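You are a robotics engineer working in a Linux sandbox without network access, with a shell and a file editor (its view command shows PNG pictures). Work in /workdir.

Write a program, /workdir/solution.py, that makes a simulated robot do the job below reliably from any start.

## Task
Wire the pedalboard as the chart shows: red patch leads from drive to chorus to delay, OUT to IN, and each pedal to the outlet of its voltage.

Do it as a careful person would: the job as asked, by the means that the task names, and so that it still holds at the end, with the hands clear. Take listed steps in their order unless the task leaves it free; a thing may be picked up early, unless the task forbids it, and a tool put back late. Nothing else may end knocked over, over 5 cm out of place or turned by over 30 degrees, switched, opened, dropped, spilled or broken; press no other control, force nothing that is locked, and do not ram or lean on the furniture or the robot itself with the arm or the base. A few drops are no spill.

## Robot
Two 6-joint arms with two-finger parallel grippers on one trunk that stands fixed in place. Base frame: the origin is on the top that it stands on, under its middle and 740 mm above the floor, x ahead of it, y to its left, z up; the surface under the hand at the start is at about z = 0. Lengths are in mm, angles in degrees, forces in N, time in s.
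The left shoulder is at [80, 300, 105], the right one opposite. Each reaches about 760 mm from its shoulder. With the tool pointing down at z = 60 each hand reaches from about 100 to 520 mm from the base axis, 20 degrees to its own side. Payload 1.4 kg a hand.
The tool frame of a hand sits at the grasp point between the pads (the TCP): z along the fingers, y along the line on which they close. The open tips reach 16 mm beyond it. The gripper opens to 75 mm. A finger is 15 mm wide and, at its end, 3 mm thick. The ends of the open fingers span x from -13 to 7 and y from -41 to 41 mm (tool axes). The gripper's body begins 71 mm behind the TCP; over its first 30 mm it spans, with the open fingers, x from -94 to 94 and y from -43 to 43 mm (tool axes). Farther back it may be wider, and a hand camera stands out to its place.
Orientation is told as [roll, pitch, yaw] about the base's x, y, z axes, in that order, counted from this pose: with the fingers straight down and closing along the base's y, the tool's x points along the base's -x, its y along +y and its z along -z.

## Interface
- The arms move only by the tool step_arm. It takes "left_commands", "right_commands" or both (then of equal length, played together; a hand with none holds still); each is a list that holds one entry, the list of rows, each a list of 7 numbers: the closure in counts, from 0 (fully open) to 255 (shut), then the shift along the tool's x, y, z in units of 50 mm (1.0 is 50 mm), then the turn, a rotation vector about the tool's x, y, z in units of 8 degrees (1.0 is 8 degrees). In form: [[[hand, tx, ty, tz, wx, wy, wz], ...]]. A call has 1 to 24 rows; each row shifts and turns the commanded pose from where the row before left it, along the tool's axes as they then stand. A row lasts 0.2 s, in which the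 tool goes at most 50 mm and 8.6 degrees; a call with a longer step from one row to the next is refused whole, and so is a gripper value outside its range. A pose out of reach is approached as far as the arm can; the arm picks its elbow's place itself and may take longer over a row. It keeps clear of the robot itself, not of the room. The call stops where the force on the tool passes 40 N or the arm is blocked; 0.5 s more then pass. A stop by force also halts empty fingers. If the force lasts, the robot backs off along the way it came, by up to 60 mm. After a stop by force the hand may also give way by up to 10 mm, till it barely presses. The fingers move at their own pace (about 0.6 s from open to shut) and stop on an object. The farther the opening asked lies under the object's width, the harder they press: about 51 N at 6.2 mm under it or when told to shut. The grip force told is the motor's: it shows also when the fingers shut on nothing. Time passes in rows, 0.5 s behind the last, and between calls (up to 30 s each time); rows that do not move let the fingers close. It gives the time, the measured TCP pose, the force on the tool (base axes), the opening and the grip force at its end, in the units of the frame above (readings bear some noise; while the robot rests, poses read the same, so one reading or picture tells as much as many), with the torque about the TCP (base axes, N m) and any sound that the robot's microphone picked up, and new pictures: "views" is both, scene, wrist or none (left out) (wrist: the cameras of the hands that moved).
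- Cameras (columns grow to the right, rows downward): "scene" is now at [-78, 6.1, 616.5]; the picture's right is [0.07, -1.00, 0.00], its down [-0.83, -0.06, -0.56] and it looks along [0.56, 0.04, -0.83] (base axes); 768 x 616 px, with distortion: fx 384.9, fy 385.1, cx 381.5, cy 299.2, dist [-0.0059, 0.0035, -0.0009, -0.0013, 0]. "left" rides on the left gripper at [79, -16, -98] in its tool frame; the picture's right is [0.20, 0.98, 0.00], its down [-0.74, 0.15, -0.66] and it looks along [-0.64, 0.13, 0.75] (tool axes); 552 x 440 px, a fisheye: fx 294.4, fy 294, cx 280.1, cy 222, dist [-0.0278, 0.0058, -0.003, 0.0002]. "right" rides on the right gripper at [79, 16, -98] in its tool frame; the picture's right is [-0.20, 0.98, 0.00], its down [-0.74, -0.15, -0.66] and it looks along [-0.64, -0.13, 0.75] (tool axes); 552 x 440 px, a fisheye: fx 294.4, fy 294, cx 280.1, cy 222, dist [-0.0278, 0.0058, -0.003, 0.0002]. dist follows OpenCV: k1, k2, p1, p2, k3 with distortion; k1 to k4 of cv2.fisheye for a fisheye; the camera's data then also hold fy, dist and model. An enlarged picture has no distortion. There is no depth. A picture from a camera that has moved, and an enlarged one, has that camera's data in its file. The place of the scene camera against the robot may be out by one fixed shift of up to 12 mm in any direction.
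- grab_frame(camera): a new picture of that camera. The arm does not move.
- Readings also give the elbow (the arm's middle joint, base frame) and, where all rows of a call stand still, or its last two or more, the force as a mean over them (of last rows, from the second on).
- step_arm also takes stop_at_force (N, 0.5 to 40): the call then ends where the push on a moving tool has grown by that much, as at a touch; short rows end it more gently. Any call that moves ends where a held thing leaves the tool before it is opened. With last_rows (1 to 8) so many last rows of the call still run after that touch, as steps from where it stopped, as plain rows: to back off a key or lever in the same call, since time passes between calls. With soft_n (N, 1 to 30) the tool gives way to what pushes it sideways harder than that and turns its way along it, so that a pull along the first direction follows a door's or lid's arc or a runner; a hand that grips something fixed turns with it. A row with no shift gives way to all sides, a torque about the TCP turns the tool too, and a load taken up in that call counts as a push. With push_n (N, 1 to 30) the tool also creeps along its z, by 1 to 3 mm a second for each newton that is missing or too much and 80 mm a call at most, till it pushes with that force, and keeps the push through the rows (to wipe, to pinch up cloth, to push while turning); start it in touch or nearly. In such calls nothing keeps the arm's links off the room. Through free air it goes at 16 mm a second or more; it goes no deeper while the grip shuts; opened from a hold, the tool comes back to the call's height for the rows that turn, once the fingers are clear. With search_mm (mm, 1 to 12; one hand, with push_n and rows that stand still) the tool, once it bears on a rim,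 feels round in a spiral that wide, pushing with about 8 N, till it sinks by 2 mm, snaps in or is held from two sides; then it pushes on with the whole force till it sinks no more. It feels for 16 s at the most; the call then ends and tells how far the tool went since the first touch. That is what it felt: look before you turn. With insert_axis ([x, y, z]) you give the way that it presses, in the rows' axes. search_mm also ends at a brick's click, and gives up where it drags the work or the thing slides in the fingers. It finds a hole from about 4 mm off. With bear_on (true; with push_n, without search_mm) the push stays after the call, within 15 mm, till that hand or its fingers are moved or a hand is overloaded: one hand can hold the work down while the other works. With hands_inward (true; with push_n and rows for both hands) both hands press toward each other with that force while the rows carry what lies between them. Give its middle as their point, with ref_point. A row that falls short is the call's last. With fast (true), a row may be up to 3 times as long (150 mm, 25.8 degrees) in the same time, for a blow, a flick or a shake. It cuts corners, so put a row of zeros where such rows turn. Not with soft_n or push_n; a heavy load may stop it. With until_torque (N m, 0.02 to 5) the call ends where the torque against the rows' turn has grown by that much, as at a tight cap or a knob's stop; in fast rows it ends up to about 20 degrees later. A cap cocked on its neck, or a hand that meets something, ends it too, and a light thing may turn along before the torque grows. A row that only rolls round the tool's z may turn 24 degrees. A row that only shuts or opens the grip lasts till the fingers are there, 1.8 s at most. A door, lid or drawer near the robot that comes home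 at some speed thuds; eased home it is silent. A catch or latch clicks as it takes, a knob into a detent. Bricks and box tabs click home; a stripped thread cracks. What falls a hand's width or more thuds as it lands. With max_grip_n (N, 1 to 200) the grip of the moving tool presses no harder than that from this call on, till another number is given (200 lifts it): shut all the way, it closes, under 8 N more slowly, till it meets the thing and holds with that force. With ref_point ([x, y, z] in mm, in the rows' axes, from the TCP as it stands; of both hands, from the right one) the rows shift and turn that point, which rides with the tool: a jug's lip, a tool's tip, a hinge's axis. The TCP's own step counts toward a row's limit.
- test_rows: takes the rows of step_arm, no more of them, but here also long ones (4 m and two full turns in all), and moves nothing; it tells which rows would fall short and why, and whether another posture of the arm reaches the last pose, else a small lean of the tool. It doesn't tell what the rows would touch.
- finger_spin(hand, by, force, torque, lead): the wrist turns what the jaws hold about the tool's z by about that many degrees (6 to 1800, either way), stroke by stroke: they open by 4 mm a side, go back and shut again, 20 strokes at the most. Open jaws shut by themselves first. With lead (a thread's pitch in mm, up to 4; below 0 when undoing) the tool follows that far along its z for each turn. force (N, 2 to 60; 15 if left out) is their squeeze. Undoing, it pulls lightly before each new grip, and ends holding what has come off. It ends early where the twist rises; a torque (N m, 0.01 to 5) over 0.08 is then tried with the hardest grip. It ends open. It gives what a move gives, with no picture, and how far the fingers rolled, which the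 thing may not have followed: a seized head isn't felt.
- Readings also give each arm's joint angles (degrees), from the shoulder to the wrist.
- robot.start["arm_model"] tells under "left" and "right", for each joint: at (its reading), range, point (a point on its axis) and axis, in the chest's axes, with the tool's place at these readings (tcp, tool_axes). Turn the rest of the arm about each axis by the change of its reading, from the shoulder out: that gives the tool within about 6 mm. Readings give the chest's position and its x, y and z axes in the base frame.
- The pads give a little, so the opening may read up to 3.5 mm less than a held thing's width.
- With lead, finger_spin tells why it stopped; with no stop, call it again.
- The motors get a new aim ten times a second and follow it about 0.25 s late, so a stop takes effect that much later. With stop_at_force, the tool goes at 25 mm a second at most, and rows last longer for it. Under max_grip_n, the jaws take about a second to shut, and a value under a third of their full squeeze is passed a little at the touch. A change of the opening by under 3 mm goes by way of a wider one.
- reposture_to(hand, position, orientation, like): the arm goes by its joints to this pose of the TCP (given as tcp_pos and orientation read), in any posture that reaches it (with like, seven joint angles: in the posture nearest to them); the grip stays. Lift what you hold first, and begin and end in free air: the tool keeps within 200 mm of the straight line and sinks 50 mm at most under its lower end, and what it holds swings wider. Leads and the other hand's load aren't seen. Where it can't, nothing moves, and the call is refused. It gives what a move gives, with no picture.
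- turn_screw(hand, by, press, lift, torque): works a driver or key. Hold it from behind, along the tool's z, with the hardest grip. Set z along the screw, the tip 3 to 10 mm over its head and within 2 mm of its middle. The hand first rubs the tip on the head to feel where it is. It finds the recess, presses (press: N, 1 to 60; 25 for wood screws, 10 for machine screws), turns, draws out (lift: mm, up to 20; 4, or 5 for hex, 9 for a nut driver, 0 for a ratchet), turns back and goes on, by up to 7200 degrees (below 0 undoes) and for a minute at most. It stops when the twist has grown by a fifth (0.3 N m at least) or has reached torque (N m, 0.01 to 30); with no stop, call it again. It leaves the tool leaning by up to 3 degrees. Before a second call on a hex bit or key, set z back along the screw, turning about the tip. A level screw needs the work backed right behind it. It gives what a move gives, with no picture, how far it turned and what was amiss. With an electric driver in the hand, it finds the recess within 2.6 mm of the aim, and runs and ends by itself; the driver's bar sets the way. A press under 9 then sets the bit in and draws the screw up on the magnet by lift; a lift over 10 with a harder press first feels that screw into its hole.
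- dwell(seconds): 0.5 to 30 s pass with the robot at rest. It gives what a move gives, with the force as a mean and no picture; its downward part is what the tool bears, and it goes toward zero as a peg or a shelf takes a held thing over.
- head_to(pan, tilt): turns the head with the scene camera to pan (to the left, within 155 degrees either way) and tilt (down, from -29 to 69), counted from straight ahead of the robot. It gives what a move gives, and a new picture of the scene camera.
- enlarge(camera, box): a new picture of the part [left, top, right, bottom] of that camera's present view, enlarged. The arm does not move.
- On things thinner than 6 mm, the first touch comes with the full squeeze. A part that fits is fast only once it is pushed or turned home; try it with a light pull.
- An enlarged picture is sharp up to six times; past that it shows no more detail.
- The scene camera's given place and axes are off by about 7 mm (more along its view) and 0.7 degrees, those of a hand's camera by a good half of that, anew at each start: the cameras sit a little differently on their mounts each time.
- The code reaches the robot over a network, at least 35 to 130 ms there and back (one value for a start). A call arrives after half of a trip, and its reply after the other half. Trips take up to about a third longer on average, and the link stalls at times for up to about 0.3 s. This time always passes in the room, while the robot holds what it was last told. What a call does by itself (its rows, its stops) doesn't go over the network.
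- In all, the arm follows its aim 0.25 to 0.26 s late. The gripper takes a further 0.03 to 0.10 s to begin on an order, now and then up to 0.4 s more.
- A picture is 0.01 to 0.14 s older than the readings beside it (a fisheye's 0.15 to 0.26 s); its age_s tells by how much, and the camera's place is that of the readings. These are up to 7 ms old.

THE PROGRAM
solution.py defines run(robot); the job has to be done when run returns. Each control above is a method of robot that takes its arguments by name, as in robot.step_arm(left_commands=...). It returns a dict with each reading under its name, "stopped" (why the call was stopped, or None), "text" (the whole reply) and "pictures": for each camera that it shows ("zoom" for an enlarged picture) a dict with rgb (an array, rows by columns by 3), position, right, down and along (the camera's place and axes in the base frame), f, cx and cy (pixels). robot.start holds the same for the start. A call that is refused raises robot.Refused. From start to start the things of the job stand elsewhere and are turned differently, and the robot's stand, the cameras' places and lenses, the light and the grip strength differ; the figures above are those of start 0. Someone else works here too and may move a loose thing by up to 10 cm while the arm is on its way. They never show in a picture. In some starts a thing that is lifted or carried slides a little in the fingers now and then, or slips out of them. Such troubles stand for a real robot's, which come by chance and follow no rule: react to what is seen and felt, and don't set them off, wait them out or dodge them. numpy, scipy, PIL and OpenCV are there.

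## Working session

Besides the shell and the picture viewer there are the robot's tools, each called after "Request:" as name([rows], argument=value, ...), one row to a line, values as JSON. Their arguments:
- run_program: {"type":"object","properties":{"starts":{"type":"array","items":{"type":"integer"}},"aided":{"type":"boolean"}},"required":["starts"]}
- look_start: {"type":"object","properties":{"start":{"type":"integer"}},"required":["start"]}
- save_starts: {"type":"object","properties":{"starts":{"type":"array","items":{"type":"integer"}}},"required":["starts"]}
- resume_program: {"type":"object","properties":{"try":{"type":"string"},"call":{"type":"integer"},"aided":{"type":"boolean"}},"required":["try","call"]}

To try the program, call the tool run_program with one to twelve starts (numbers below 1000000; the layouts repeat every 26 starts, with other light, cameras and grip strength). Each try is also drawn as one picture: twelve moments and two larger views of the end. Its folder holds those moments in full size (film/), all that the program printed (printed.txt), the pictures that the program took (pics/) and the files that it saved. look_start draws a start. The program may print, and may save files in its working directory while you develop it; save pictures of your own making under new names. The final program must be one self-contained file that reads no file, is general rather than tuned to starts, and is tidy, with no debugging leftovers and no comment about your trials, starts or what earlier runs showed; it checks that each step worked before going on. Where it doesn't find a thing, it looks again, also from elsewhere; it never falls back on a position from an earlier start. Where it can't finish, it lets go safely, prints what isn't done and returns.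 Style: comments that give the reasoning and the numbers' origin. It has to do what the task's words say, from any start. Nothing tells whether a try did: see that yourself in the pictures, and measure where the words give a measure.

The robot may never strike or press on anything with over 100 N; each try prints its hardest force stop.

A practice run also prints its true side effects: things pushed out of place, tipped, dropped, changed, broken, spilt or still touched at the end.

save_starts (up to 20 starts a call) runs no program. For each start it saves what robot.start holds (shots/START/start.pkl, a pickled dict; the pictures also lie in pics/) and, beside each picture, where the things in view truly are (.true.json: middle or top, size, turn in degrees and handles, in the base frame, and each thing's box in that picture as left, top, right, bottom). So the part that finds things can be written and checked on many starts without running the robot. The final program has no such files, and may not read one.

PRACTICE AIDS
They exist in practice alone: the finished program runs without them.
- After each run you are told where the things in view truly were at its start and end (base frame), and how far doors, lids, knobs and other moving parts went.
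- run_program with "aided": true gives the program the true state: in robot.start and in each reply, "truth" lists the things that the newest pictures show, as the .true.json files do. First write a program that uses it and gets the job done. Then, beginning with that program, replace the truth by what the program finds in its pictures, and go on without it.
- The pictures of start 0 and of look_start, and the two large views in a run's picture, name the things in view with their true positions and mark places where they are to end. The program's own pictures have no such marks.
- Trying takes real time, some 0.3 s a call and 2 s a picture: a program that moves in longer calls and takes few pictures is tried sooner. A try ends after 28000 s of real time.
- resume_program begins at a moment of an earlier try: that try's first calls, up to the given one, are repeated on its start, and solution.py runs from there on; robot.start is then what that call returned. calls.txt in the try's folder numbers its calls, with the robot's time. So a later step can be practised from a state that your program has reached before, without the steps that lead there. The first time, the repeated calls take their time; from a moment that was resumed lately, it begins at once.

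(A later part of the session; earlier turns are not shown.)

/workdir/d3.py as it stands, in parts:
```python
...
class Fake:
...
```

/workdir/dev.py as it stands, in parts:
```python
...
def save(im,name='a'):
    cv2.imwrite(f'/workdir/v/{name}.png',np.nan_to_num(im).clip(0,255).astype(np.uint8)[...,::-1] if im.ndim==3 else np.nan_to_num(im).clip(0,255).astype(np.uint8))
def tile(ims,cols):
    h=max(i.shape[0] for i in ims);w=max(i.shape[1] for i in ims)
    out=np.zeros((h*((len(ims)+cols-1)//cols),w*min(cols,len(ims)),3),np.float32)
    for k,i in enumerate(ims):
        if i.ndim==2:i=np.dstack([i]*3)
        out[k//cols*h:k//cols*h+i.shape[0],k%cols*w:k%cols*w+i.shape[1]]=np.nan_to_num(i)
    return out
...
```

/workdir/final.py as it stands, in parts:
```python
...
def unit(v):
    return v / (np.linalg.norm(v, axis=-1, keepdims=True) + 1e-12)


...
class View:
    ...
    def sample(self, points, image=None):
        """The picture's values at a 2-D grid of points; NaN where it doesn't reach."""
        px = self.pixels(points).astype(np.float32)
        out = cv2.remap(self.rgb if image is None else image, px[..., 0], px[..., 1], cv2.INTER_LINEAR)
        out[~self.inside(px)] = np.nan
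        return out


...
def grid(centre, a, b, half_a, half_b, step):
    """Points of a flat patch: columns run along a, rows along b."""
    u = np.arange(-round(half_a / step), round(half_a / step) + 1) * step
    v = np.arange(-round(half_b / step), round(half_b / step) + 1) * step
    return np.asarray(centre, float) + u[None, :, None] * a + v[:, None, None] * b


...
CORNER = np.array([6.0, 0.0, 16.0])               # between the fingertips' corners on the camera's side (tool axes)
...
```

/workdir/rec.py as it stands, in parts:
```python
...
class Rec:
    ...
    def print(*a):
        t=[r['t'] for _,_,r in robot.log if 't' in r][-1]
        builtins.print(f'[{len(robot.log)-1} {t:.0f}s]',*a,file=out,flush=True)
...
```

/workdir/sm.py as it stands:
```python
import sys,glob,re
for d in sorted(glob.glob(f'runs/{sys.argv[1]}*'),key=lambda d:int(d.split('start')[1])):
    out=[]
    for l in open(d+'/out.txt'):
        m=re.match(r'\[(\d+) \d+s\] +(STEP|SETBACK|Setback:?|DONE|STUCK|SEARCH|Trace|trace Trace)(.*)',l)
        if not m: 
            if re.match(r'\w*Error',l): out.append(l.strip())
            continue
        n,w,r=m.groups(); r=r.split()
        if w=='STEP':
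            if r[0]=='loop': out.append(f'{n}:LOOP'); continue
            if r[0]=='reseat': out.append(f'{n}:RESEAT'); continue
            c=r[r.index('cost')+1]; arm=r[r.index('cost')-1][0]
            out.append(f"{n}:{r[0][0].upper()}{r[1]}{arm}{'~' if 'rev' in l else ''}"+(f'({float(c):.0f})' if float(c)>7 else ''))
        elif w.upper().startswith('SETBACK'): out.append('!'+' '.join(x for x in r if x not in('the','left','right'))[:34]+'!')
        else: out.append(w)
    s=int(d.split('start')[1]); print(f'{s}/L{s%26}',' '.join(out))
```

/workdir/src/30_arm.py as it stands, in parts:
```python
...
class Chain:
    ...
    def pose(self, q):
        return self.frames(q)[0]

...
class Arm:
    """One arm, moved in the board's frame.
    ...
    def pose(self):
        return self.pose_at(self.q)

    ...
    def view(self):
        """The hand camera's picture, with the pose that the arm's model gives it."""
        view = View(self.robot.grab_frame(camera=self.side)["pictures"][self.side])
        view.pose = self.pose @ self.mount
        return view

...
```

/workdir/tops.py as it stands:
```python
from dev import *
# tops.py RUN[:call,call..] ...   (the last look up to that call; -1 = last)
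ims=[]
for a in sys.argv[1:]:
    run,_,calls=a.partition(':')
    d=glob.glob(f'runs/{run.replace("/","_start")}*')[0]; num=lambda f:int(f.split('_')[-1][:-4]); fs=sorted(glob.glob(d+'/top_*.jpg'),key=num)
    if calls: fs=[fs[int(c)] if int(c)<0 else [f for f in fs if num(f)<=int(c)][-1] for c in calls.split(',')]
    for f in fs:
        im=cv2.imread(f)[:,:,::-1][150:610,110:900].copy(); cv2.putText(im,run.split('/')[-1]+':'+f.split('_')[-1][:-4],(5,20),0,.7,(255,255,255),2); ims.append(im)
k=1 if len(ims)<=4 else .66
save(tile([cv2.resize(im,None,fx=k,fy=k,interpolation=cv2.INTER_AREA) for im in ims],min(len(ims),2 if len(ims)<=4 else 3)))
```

```bash
cd /workdir && python sm.py 035 | cut -c1-900; head -30 runs/035_start252/out.txt | cut -c1-200
```

```text
228/L20 55:H4r 122:H8r 183:P1l 248:P0r 298:P3l(18) 359:P2l 411:C9r 455:P9l 507:P5r 577:H6r 639:P7r DONE
230/L22 53:H4r 124:H6r(8) !arm was held back! 188:H6r !arm was held back! 251:C6r 289:T6l !arm was stopped (stopped in row 1 ! 318:H6r 380:P0l(9) 435:P1l 480:P3l(15) 539:P2l 583:P7l 634:C5r 675:P5l 729:H8r 821:P9r DONE
238/L4 44:P7r(10) 88:C6l~ 120:P6r 188:H8r 247:P3l 313:P2r 366:P1l(19) 422:P0l 464:C9r 506:P9l 566:H4r 627:P5r DONE
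242/L8 60:H8r 125:T4l(7) !hand doesn't feel one power cable! 145:T4l(10) 169:H4r(11) 232:P0l !arm was stopped (out of reach)! SEARCH SEARCH 279:C5r SEARCH SEARCH 361:P5l 423:P0l !arm was stopped (out of reach)! SEARCH SEARCH 470:C9r SEARCH SEARCH 542:P9l 613:P0l(12) !arm was stopped (out of reach)! SEARCH SEARCH 669:H6r SEARCH SEARCH 767:P7r SEARCH SEARCH STUCK
243/L9 44:H8r(9) 119:H5r 193:C6r(10) 227:P2l 292:P3r 345:P1l(10) 399:P0l 437:C4r 486:P4l 533:P9r !arm was stopped (stopped in row 4 ! 594:R8r !power plug doesn't enter its socke! 696:H9r 757:P8r 830:C6r~(15) !arm was held back! 873:T7r(14) !arm was held back! 899:C6r~(17) !arm was held back! 943:H7r(9) !arm was held back! 998:T7r(18) !arm was held back! 1032:T7l(16) !arm was held back! 1065:C6r~(18) 1110:H6r !power lead is caught! 1170:P6r 1220:P7l(16) 1260:RESEAT 1285:RESEAT DONE
252/L18 !camera doesn't show fingertips cle! !camera doesn't show fingertips cle! !camera doesn't show fingertips cle! !camera doesn't show fingertips cle! !camera doesn't show fingertips cle! !camera doesn't show fingertips cle! !camera doesn't show fingertips cle! !camera doesn't show fingertips cle! !camera doesn't show fingertips cle! !camera doesn't show fingertips cle! !camera doesn't show fingertips cle! !camera doesn't show fingertips cle! !camera doesn't show fingertips cle! !camera doesn't show fingertips cle! !camera doesn't show fingertips cle! !camera doesn't show fingertips cle! !camera doesn't show fingertips cle! !camera doesn't show fingertips cle! !camera doesn't show fingertips cle! !camera doesn't show fingertips cle! !camera doesn't show fingertips cle! !camera doesn't show fingertips cle! !camera doesn't show fingertips cle! !camera doesn't show fingertips cle! !cam
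255/L21 50:H6r 123:H4r 181:P3l(13) 248:P2r 308:P1l(16) 361:P0l 404:C5r !hand holds 0.0 mm instead of 10.8! 420:C5r(12) 464:P5l 515:P7r 581:H8r 642:P9r DONE
260/L0 53:H8r 115:H6r 179:P3l 239:P2l 285:C1r~(18) 316:P0l 362:T1l 395:P1l 435:C7r 481:P7l 532:C9r 576:P9l 629:H4r 709:P5r DONE
262/L2 53:H4r 113:H7r 174:P3l 228:P2r 278:P1l(14) 334:P0l 380:T6r(14) 403:C6r 449:P6l 502:P5r 573:H8r 636:P9r DONE
263/L3 40:T5r 73:H6r 145:H8r 209:P1l 264:P0r 320:P3l(16) 378:P2l 421:C9r 462:C9r 506:P9l 566:P7r 644:H4r 707:P5r DONE
265/L5 50:H8r 112:H4r 173:P2l 233:P3r 282:P1l(11) 342:P0l 384:C5r 432:P5l 482:P9r SEARCH STUCK
267/L7 53:H8r 124:H7r 191:P2l 250:P3l 303:T0l(10) 328:P0l(8) 381:P1l 423:P6l 476:C9r 523:P9l 568:H5r(10) 631:P4r DONE
[6 5s] look base [-395.2 -133.7] 1.4 [1.0, 1.0, 0.88, 0.77, 1.0, 1.0, 1.0, 0.99, 0.97, 0.9] mates 0-1:6 2-3:6 4-5:3 6-7:3 8-9:9
[8 14s]    tips None
[10 16s]    tips None
[12 17s]    tips None
[14 18s]    tips None
[16 20s]    tips None
[18 21s]    tips None
[20 23s]    tips None
[20 23s]    trace 
[20 23s] Setback: the left camera doesn't show the fingertips clearly
[27 27s] look base [-395.2 -133.7] 1.4 [1.0, 1.0, 0.87, 0.78, 1.0, 1.0, 0.99, 0.99, 0.97, 0.89] mates 0-1:12 2-3:12 4-5:5 6-7:5 8-9:14
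[29 35s]    tips None
[31 36s]    tips None
[33 38s]    tips None
[35 39s]    tips None
[37 40s]    tips None
[39 42s]    tips None
[41 43s]    tips None
[41 43s]    trace 
[41 43s] Setback: the left camera doesn't show the fingertips clearly
[48 48s] look base [-395.2 -133.7] 1.4 [1.0, 0.98, 0.86, 0.78, 1.0, 1.0, 1.0, 1.0, 0.96, 0.89] mates 0-1:14 2-3:14 4-5:7 6-7:7 8-9:14
[50 55s]    tips None
[52 57s]    tips None
[54 58s]    tips None
[56 59s]    tips None
[58 61s]    tips None
[60 62s]    tips None
[62 64s]    tips None
[62 64s]    trace 
[62 64s] Setback: the left camera doesn't show the fingertips clearly
```

```bash
cd /workdir && cat > t60.py <<'EOF'
from dev import *
log=loadlog('035_start252')
ims=[cv2.imread(log[0][2]['pictures']['left']['file'])[:,:,::-1]]
br=0
for i in range(7,21):
    if log[i][0]=='enlarge':
        im=cv2.imread(log[i][2]['pictures']['zoom']['file'])[:,:,::-1]; br=np.maximum(br,im); ims.append(im); print(i,im.shape,log[i][1],log[i-1][2]['left_finger_gap'])
ims=ims[:5]+[br]
save(tile([cv2.resize(im,(520,440)) for im in ims],3))
EOF
python t60.py
```

```text
8 (552, 552, 3) {'camera': 'left', 'box': [171, 72, 386, 286]} 69.8
10 (552, 552, 3) {'camera': 'left', 'box': [171, 72, 386, 286]} 69.8
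12 (552, 552, 3) {'camera': 'left', 'box': [171, 72, 386, 286]} 69.8
14 (552, 552, 3) {'camera': 'left', 'box': [171, 72, 386, 286]} 69.8
16 (552, 552, 3) {'camera': 'left', 'box': [171, 72, 386, 286]} 69.8
18 (552, 552, 3) {'camera': 'left', 'box': [171, 72, 386, 286]} 69.8
20 (552, 552, 3) {'camera': 'left', 'box': [171, 72, 386, 286]} 69.8
```

View /workdir/v/a.png

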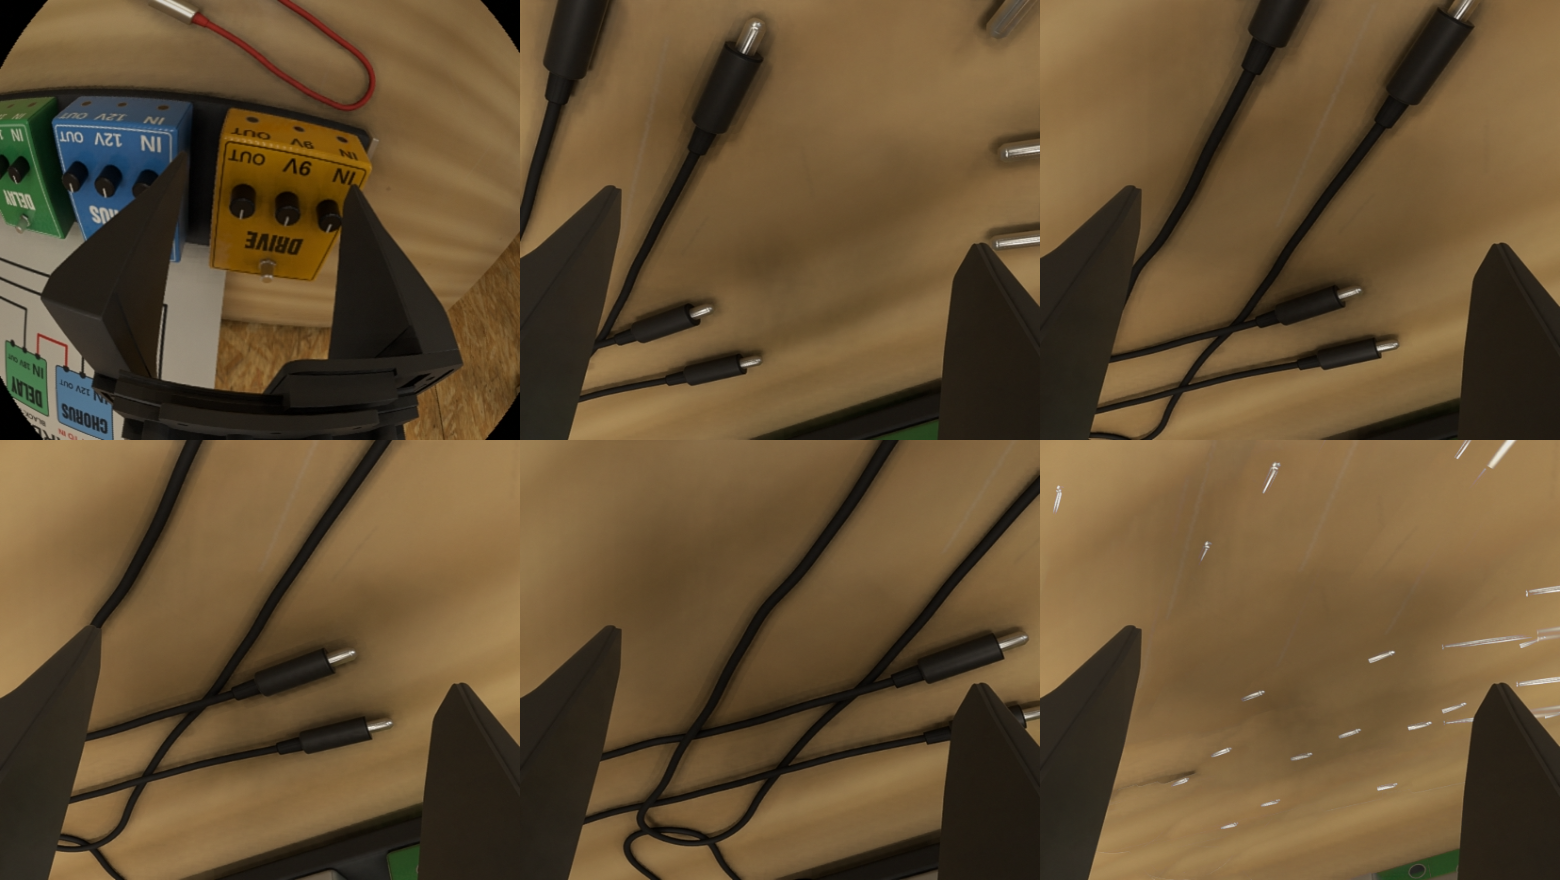

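```bash
cd /workdir && cat > t61.py <<'EOF'
from d3 import *
def parts(view, gap):
    tips = [];w=[]
    for side in (-1, 1):
        centre = CORNER + side * (gap / 2 + 1.5) * Y
        out = unit(np.cross(Y, centre - view.pose.p))
        points = grid(centre, Y, out * np.sign(out[2]), 11, 11, 0.1)
        image = np.nan_to_num(view.sample(points).max(-1))
        dark = image < (np.percentile(image[:30], 5) + np.median(image[-80:])) / 2
        labels = cv2.connectedComponents(dark.astype(np.uint8))[1]
        rows, cols = np.nonzero(labels == np.bincount(labels[0][dark[0]]).argmax())
        end = cols[(rows > rows.max() - 12) & (rows < rows.max() - 4)]
        w+=[rows.max(),end.mean(),np.ptp(end)]
        tips.append(points[rows.max(), 0] + 0.1 * end.mean() * Y)
    span = tips[1] - tips[0]
    shift = view.pose.p + (np.mean(tips, 0) - view.pose.p) * (gap + 3) / np.linalg.norm(span) - CORNER
    return np.r_[w,np.hypot(span[0], span[2]),shift]
res=[];names=[]
for d in sorted(glob.glob('runs/03[0-5]_*')+glob.glob('runs/02[1-9]_*')):
    try: log=loadlog(d[5:])
    except Exception: continue
    st=log[0][2]; st=dict(st,pictures={c:dict(p,rgb=cv2.imread(p['file'])[:,:,::-1]) for c,p in st['pictures'].items()})
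    for side in ('left','right'):
        arm=Arm(Fake(st),side); zs=[i for i,l in enumerate(log) if l[0]=='enlarge' and l[1]['camera']==side][:3]
        if len(zs)<3 or zs[2]-zs[0]>6: continue
        v=pic(log,zs[2]); v.rgb=np.max([pic(log,i).rgb for i in zs],0); v.pose=arm.mount
        res.append(parts(v,log[zs[2]-1][2][side+'_finger_gap'])); names.append(d[5:]+side)
res=np.array(res); np.set_printoptions(precision=2,suppress=True,linewidth=200)
print(len(res)); print(res.mean(0)); print(res.std(0)); print(res.min(0)); print(res.max(0))
for k in np.argsort(-res[:,6])[:6]: print(names[k],res[k])
print([ (n,r) for n,r in zip(names,res) if '252' in n])
EOF
python t61.py; grep -n -A22 "STEP plug 0" runs/035_start242/out.txt | cut -c1-260 | head -40; tail -8 runs/035_start265/out.txt | cut -c1-250
```

```text
101:[232 265s] STEP plug 0 [-186.9   30.3] -69 left cost 0.4 ('delay', 0) None ('pitch', 20, '')
102-[234 275s]    short: ["left hand out of reach, approached as far as the arm can: row 1 (row 1: the arm would meet the robot's body; short by 26.0 mm and 1.0 degrees)"]
103-[235 276s]    trace 
104-[235 276s] Setback: the left arm was stopped (out of reach)
105-[242 283s] look base [-347.  -205.6] 1.8 [0.99, 1.0, 0.97, 0.95, None, 1.0, 1.0, 1.0, None, 1.0] mates 0-1:14 2-3:14 4-5:14 6-7:6 8-9:6
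106-[249 283s] SEARCH []
107-[267 283s] SEARCH []
108-[279 283s] STEP carry 5 [ 156.7 -469. ] -19 right cost 5.4 None ([-70.0, -350.0], -40) ('pitch', 20, '')
109-[281 301s]    fit 0.51 [-3.2 -0.1 -3.4] [-0.  -0.1 -0.7]
110-[282 302s]    down 19.0 [-0.3  0.1 -0.9  0.   0.3 -0.1] [5.7 0.2 0.5]
111-[283 303s]    down 16.0 [ 0.6  0.1  0.4  0.1 -0.1 -0. ] [ 5.2  0.1 -0.3]
112-[284 304s]    down 6.5 [ 0.7  0.4  3.8 -0.1 -0.5  0.1] [-0.3 -0.4  3. ]
113-[285 306s]    round 11.4 0.1
114-[286 306s]    down -1 [ 0.1 -0.7 -0.   0.2  0.4  0. ] [-0.3  0.7  2.6]
115-[292 311s]    gap 9.7
116-[318 333s] look base [-347.  -205.6] 1.8 [1.0, 1.0, 0.97, 0.95, None, 1.0, 1.0, 1.0, None, 1.0] mates 0-1:14 2-3:14 4-5:14 6-7:8 8-9:8
117-[325 333s] SEARCH []
118-[343 333s] SEARCH []
119-[361 333s] STEP plug 5 [ -68.9 -348.8] -29 left cost 0.0 ('drive', 1) None ('pitch', 20, '')
120-[363 352s]    fit 0.64 [-0.1 -5.2  4.9] [0.  0.5 0.1]
121-[364 354s]    down 19.0 [ 4.8 -3.8  6.8 -1.2 -0.8  0.5] [-1.3  2.5 -1.4]
122-[365 355s]    down 16.0 [-0.5  3.5 -3.2  0.4  0.3  0.1] [ 2.2 -3.6  0.9]
123-[366 356s]    down 6.5 [ 0.1 -0.7  4.8 -0.3 -0.2 -0.1] [ 0.5 -0.8  2.1]
--
142:[423 398s] STEP plug 0 [-186.9   30.3] -69 left cost 6.3 ('delay', 0) None ('pitch', 20, '')
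143-[425 408s]    short: ["left hand out of reach, approached as far as the arm can: row 1 (row 1: the arm would meet the robot's body; short by 27.0 mm and 1.0 degrees)"]
144-[426 408s]    trace 
145-[426 408s] Setback: the left arm was stopped (out of reach)
146-[433 416s] look base [-347.  -205.6] 1.8 [1.0, 1.0, 0.97, 0.86, None, None, 1.0, 1.0, None, 1.0] mates 0-1:14 2-3:14 4-5:14 6-7:11 8-9:11
147-[440 416s] SEARCH []
148-[458 416s] SEARCH []
149-[470 416s] STEP carry 9 [  59.9 -401. ] -41 right cost 4.2 None ([-85.0, -365.0], -40) ('pitch', 20, '')
150-[472 431s]    fit 0.56 [-1.9  0.4 -2.7] [-0.  -0.6 -1.9]
151-[473 432s]    down 19.0 [ 0.1 -1.1  1.5 -0.  -0.2 -0. ] [-0.2 -1.4  1.8]
152-[474 433s]    down 16.0 [ 0.4  1.4  0.6  0.1 -0.2  0.1] [ 0.7 -0.6  3.3]
153-[475 434s]    down 6.5 [-0.6 -1.  -0.8 -0.   0.3 -0.2] [-1.3  0.5  2.7]
154-[476 435s]    round 11.4 0.4
155-[477 436s]    down -1 [-0.2  0.4 -0.3 -0.3  0.3 -0. ] [1.1 1.  4.4]
156-[483 441s]    gap 9.8
157-[499 455s] look base [-347.  -205.7] 1.8 [1.0, 1.0, 0.97, 0.86, None, None, 1.0, 1.0, None, 1.0] mates 0-1:14 2-3:14 4-5:14 6-7:14 8-9:14
[534 582s]    before [-3.9  0.6 -2.5]
[535 584s]    touched [-0.1 -0.9 -1.9]
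[536 585s]    entered [ 1.  -1.8 -1.8]
[537 587s]    pushed 10 [11.4 -4.7 -0.9] [-17.  -10.5  -3.6] snap
[545 594s] look base [-391.9  -50.4] 0.1 [None, None, None, None, None, None, None, None, None, None] mates 0-1:14 2-3:14 4-5:11 6-7:14 8-9:11
[545 594s] SEARCH [array([  23.2, -347.5]), array([  47.2, -314.3]), array([-200.,  150.]), array([-200.,    0.]), array([-200., -150.]), array([-200., -300.]), array([-80., 150.]), array([-80.,   0.]), array([ -80., -150.]), array([ -80., -300.]), a
[576 658s]    STUCK
[576 658s] Not done: the power lead between the supply and the delay.Traceback (most recent call last):
  File "/workdir/t61.py", line 24, in <module>
    arm=Arm(Fake(st),side); zs=[i for i,l in enumerate(log) if l[0]=='enlarge' and l[1]['camera']==side][:3]
  File "/workdir/all_src.py", line 414, in __init__
    self.lens = View(robot.start["pictures"][side])
                     ~~~~~~~~~~~~~~~~~~~~~~~^^^^^^
KeyError: 'left'
```

```bash
cd /workdir && python tops.py 035/265:50,112,173,384,482,-1 035/242:232,279 035/230:124,188,251,289,318 035/243:193,533,594,696,830
```

```text
(no output)
```

View /workdir/v/a.png

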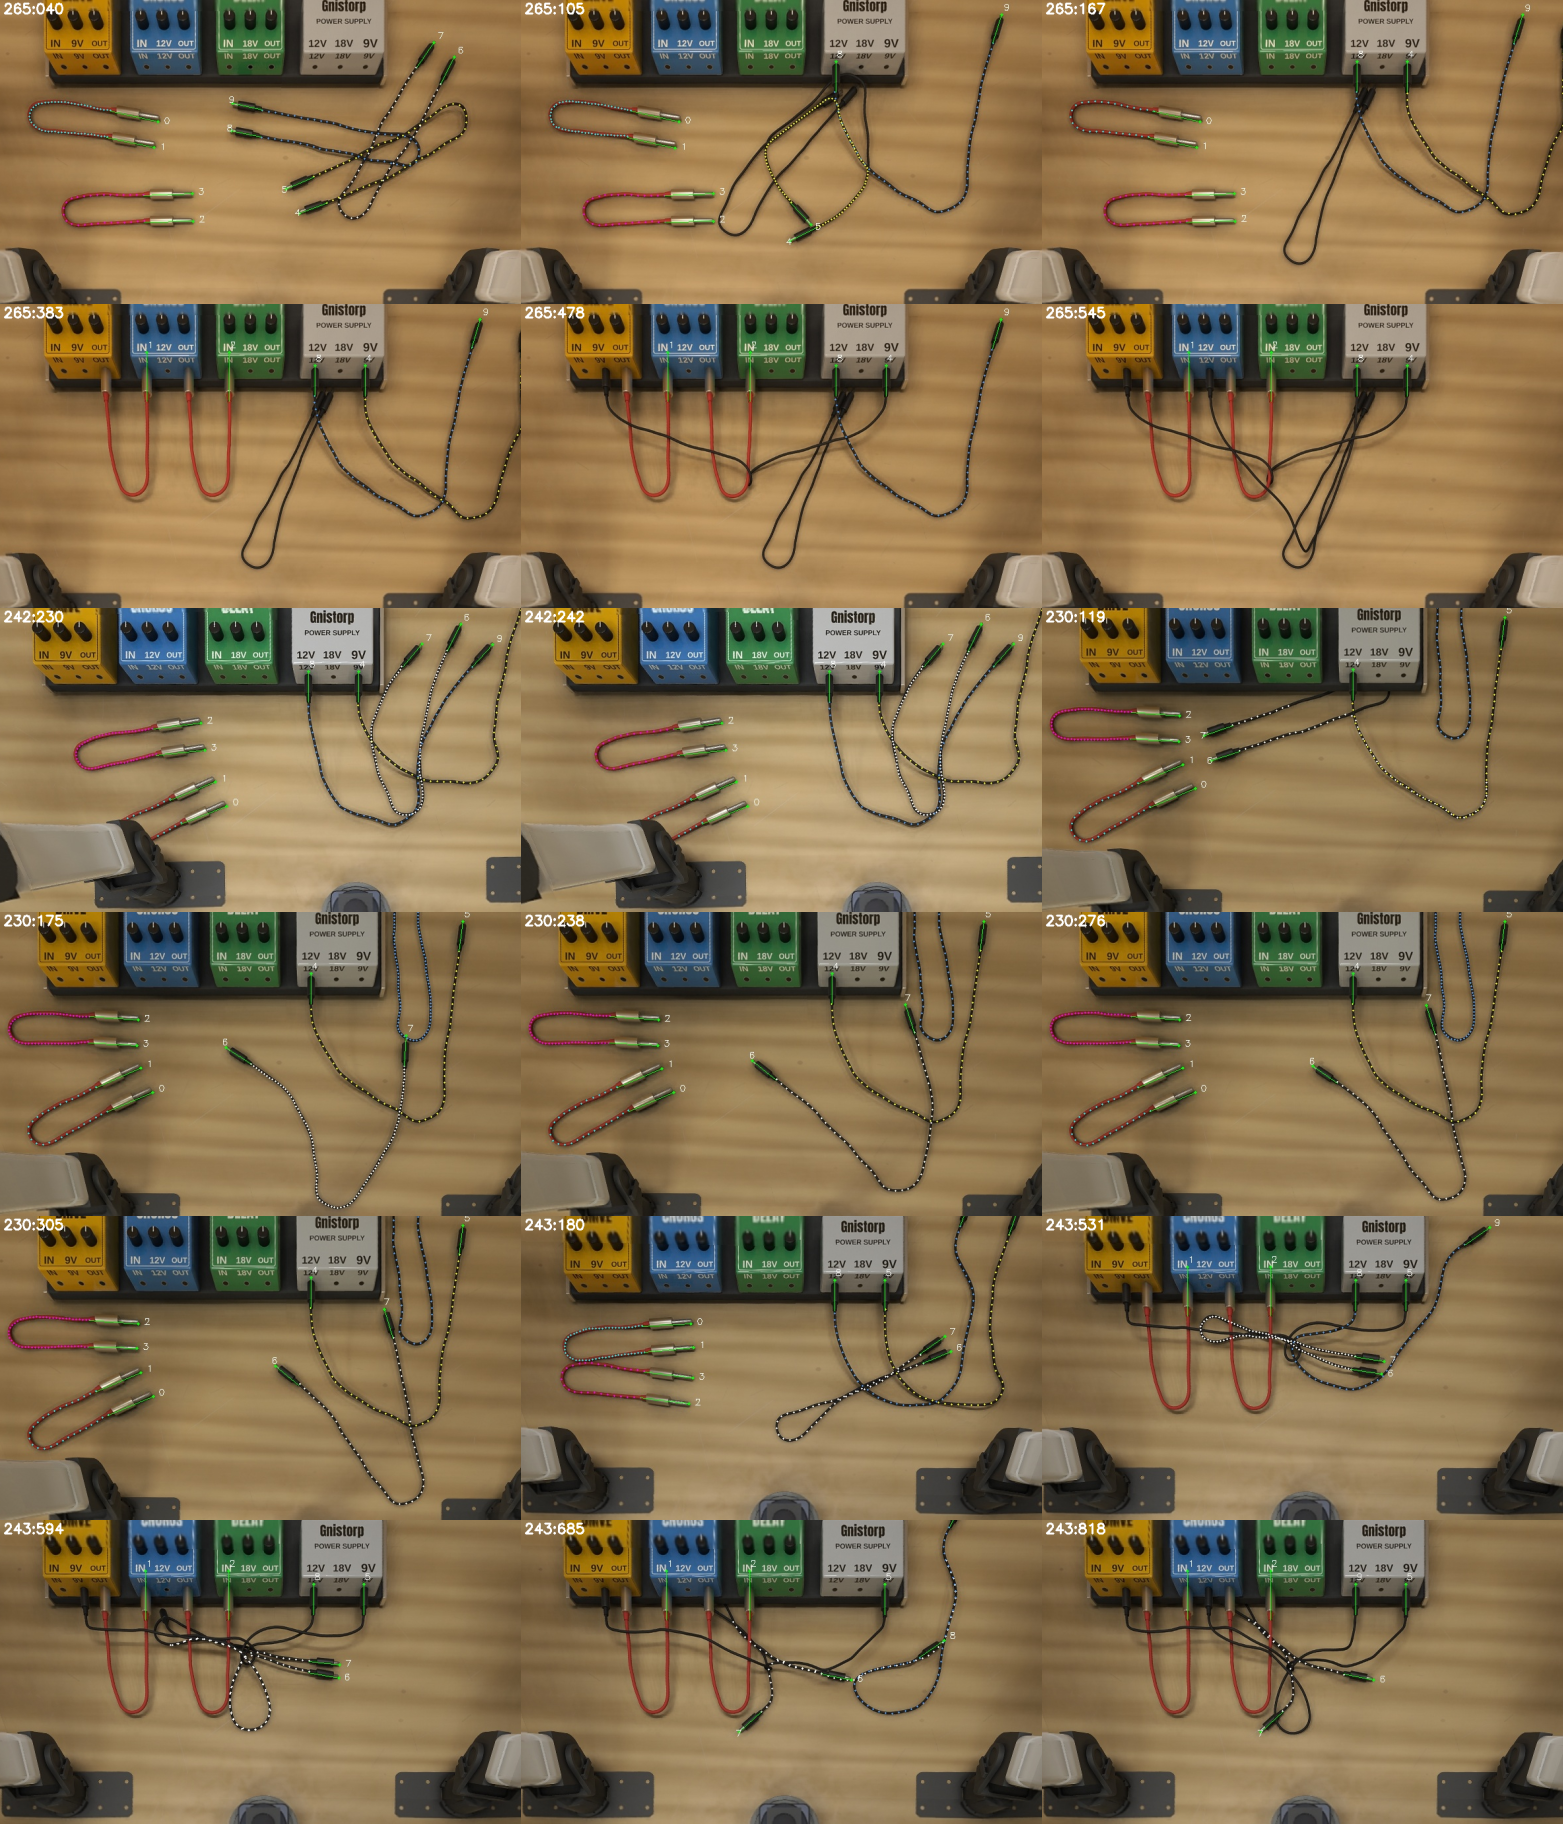

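```bash
cd /workdir && sed -i "s/^    st=log\[0\]\[2\]; st=dict/    if 'left' not in log[0][2]['pictures']: continue\n    st=log[0][2]; st=dict/" t61.py && python t61.py; python - <<'EOF'
from dev import *
log=loadlog('035_start242')
for i in list(range(230,236))+list(range(243,256)):
    n,k,r=log[i]
    print(i,n,[a for a in k],(r['text'][:330] if n=='test_rows' else (r.get('left_tcp_pos'),r.get('left_joint angles'))))
EOF
grep -B4 -A1 "held back" runs/035_start230/out.txt | cut -c1-150 | head -24
```

```text
142
[108.92 103.06  36.27 108.48 113.42  36.49   0.42   0.75  -0.28  -1.47]
[26.2  30.96  3.39 24.87 27.83  4.42  0.78  4.2   2.22  4.7 ]
[ 54.    12.06  24.    50.    57.82  21.     0.    -7.84  -4.74 -14.53]
[174.   161.46  43.   174.   212.14  61.     5.7   14.08   4.99   9.81]
030_start150right [171.    12.06  32.   114.   125.31  34.     5.7   12.27  -1.43 -13.87]
021_start127left [112.    96.83  32.   165.   212.14  21.     5.3   12.2    1.52 -14.53]
022_start124right [166.    28.95  29.   127.   119.6   35.     3.9   10.86  -1.33 -10.86]
021_start124right [166.    28.95  29.   127.   119.6   35.     3.9   10.86  -1.33 -10.86]
035_start228right [172.    14.38  24.   153.   123.66  37.     1.9   13.27  -1.36 -12.3 ]
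021_start132left [104.    69.98  35.   115.   105.72  41.     1.1    3.37  -2.92  -5.39]
[('035_start252left', array([174.  ,  83.55,  38.  , 174.  , 192.35,  46.  ,   0.  ,  14.08,   0.39, -11.99]))]
230 enlarge ['camera', 'box'] (None, None)
231 test_rows ['left_commands'] every row is in reach
232 test_rows ['left_commands'] every row is in reach
233 step_arm ['left_commands'] ([160.8, 249.5, 72.6], [21.6, -39.2, 0.0, 141.0, 73.6, 72.5, -73.5])
234 step_arm ['left_commands'] ([164.6, 247.6, 67.2], [21.8, -39.4, 0.0, 142.3, 71.3, 72.5, -73.5])
235 reposture_to ['hand', 'position', 'orientation', 'like'] ([164.9, 247.8, 67.3], [21.7, -39.4, 0.0, 142.3, 71.3, 72.5, -73.5])
243 test_rows ['left_commands'] left hand would fall short: row 2 (row 2: the arm would meet the robot's body; short by 43.0 mm and 0.0 degrees; another posture of the arm reaches the last pose)
244 test_rows ['right_commands'] right hand would fall short: row 2 (row 2: the arm would meet the other arm; short by 14.0 mm and 0.0 degrees; another posture of the arm reaches the last pose)
245 test_rows ['right_commands'] right hand would fall short: row 2 (row 2: the arm would meet the other arm; short by 14.0 mm and 0.0 degrees; another posture of the arm reaches the last pose)
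246 test_rows ['right_commands'] right hand would fall short: row 2 (row 2: the arm would meet the other arm; short by 14.0 mm and 0.0 degrees; another posture of the arm reaches the last pose)
247 test_rows ['left_commands'] left hand would fall short: row 2 (row 2: the arm would meet the robot's body; short by 43.0 mm and 0.0 degrees; another posture of the arm reaches the last pose)
248 test_rows ['left_commands'] left hand would fall short: row 2 (row 2: the arm would meet the robot's body; short by 43.0 mm and 0.0 degrees; another posture of the arm reaches the last pose)
249 test_rows ['left_commands'] left hand would fall short: row 2 (row 2: the arm would meet the robot's body; short by 43.0 mm and 0.0 degrees; another posture of the arm reaches the last pose)
250 grab_frame ['camera'] (None, None)
251 enlarge ['camera', 'box'] (None, None)
252 enlarge ['camera', 'box'] (None, None)
253 enlarge ['camera', 'box'] (None, None)
254 test_rows ['left_commands'] left hand would fall short: row 2 (row 2: the arm would meet the robot's body; short by 43.0 mm and 0.0 degrees; another posture of the arm reaches the last pose)
255 test_rows ['right_commands'] right hand would fall short: row 2 (row 2: the arm would meet the other arm; short by 14.0 mm and 0.0 degrees; another posture of the arm reaches the last pose)
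[148 180s]    up 482 [-0.1  3.5  4.8  1.1 -0.2  0.6] 9.6
[149 181s]    up 521 [-1.   3.6  3.8  0.8 -0.1  0.7] 9.6
[150 182s]    up 560 [-3.2  0.1  6.5  1.1 -0.4  0.9] 9.6
[154 199s]    first the right arm was stopped (stopped in row 6 (right hand): the arm was blocked; the commanded pose is now the measured one)
[165 212s]    held back [-12.  -10.  -14.5  -1.8   1.2   1.3]
[166 213s]    trace 
[166 213s] Setback: the right arm was held back
[175 223s] look base [-390.1 -146.8] -0.6 [1.0, 0.99, 0.95, 0.84, None, 1.0, 1.0, 0.8, 1.0, 1.0] mates 0-1:14 2-3:14 4-5:14 6-7:14 8-9:14
--
[211 254s]    up 482 [-2.5  4.8  5.1  1.1 -0.3  1. ] 9.8
[212 255s]    up 521 [-5.8  1.1 11.3  1.8 -0.8  1.1] 9.8
[213 256s]    up 560 [-6.5  1.   6.   1.2 -0.7  1.2] 9.8
[217 274s]    first the right arm was stopped (stopped in row 8 (right hand): the arm was blocked (forearm on something outside); the commanded pose i
[228 287s]    held back [ -7.8 -11.8 -14.6  -1.9   1.2   0.3]
[229 288s]    trace 
[229 288s] Setback: the right arm was held back
[238 296s] look base [-390.1 -146.8] -0.6 [0.99, 0.99, 0.95, 0.84, None, 1.0, 1.0, 1.0, 1.0, 1.0] mates 0-1:14 2-3:14 4-5:14 6-7:14 8-9:14
```

```bash
cd /workdir && wc -l src/*.py && cat mk.sh && cat src/10_view.py
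```

```text
   132 src/10_view.py
   184 src/20_board.py
   291 src/30_arm.py
   148 src/40_plug.py
   305 src/50_table.py
   224 src/60_bench.py
   397 src/70_hand.py
   304 src/80_plan.py
   339 src/90_job.py
  2324 total
cd /workdir; cat src/*.py e.py rec.py > solution.py; python -m pyflakes solution.py 2>/dev/null | grep -v "note\|redefinition"; python -c "compile(open('solution.py').read(),'s','exec')"
import itertools

import cv2
import numpy as np
from scipy.optimize import least_squares
from scipy.spatial.transform import Rotation

X, Y, Z = np.eye(3)


def unit(v):
    return v / (np.linalg.norm(v, axis=-1, keepdims=True) + 1e-12)


def turn(rotvec_deg):
    return Rotation.from_rotvec(np.array(rotvec_deg, float), degrees=True).as_matrix()


def about(axis, degrees):
    return turn(np.multiply.outer(degrees, axis))


def turn_of(R):
    return Rotation.from_matrix(R).as_rotvec(degrees=True)


class Pose:
    """A rigid placement, or a stack of them: R holds the axes as columns, p the origin."""

    def __init__(self, R=np.eye(3), p=np.zeros(3)):
        self.R, self.p = np.array(R, float), np.array(p, float)

    def __matmul__(self, other):
        return Pose(self.R @ other.R, (self.R @ other.p[..., None])[..., 0] + self.p)

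    def __call__(self, points):
        return np.asarray(points, float) @ self.R.T + self.p

    def inv(self):
        return Pose(self.R.T, -self.R.T @ self.p)

    def nudged(self, d):
        """Shifted by d[:3] mm and turned about its own origin by d[3:] degrees (outer axes)."""
        return Pose(turn(d[3:]) @ self.R, self.p + d[:3])

    def shifted(self, d):
        return Pose(self.R, self.p + d)

    def minus(self, other):
        return np.r_[self.p - other.p, turn_of(self.R @ other.R.T)]


class View:
    """A picture with its lens, and the camera's pose: as told by the robot, and as believed."""

    def __init__(self, pic):
        self.rgb = np.asarray(pic["rgb"], np.float32)
        self.f, self.fy = pic["f"], pic.get("fy", pic["f"])
        self.cx, self.cy = pic["cx"], pic["cy"]
        self.dist, self.fisheye = pic.get("dist"), pic.get("model") == "fisheye"
        axes = np.array([pic["right"], pic["down"], pic["along"]]).T
        self.told = Pose(Rotation.from_matrix(axes).as_matrix(), pic["position"])
        self.pose = self.told

    def lens(self, c):
        """Pixels of points given in the camera's axes."""
        x, y, z, d = c[..., 0], c[..., 1], c[..., 2], self.dist
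        if self.fisheye:
            r = np.hypot(x, y) + 1e-9
            t = np.arctan2(r, z)
            t2 = t * t
            k = t * (1 + t2 * (d[0] + t2 * (d[1] + t2 * (d[2] + t2 * d[3])))) / r
            x, y = x * k, y * k
        else:
            z = np.maximum(z, 1e-3)
            x, y = x / z, y / z
            if d is not None:
                r2 = x * x + y * y
                k = 1 + r2 * (d[0] + r2 * (d[1] + r2 * d[4]))
                x, y = (x * k + 2 * d[2] * x * y + d[3] * (r2 + 2 * x * x),
                        y * k + 2 * d[3] * x * y + d[2] * (r2 + 2 * y * y))
        return np.stack([self.f * x + self.cx, self.fy * y + self.cy], -1)

    def pixels(self, points, pose=None):
        return self.lens((pose or self.pose).inv()(points))

    def inside(self, px, margin=0):
        h, w = self.rgb.shape[:2]
        u, v = px[..., 0], px[..., 1]
        ok = (u >= margin) & (u <= w - 1 - margin) & (v >= margin) & (v <= h - 1 - margin)
        if self.fisheye:                          # the corners beyond the image circle are black
            ok &= np.hypot(u - self.cx, v - self.cy) < 0.97 * self.f - margin
        return ok

    def sample(self, points, image=None):
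        """The picture's values at a 2-D grid of points; NaN where it doesn't reach."""
        px = self.pixels(points).astype(np.float32)
        out = cv2.remap(self.rgb if image is None else image, px[..., 0], px[..., 1], cv2.INTER_LINEAR)
        out[~self.inside(px)] = np.nan
        return out


def enlarged(robot, camera, view, centre, size):
    """A new, enlarged picture of the pixels around `centre` in a camera's view, with that view's pose."""
    full = np.array(view.rgb.shape[1::-1])
    size = np.minimum(size, full)
    corner = np.clip(centre - size / 2, 0, full - size)
    zoom = View(robot.enlarge(camera=camera, box=[int(v) for v in (*corner, *(corner + size))])["pictures"]["zoom"])
    zoom.pose = view.pose
    return zoom


def grid(centre, a, b, half_a, half_b, step):
    """Points of a flat patch: columns run along a, rows along b."""
    u = np.arange(-round(half_a / step), round(half_a / step) + 1) * step
    v = np.arange(-round(half_b / step), round(half_b / step) + 1) * step
    return np.asarray(centre, float) + u[None, :, None] * a + v[:, None, None] * b


def peak(score):
    """Highest value of a 2-D map, and its place (column, row) from the middle, between pixels."""
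    r, c = np.unravel_index(np.argmax(score), score.shape)
    h, w = score.shape
    if not (0 < r < h - 1 and 0 < c < w - 1):
        return -1.0, np.zeros(2)

    def vertex(a, b, c_):
        return 0.5 * (a - c_) / min(a - 2 * b + c_, -1e-9)
    return score[r, c], np.array([c - (w - 1) / 2 + vertex(*score[r, c - 1:c + 2]),
                                  r - (h - 1) / 2 + vertex(*score[r - 1:r + 2, c])])
```

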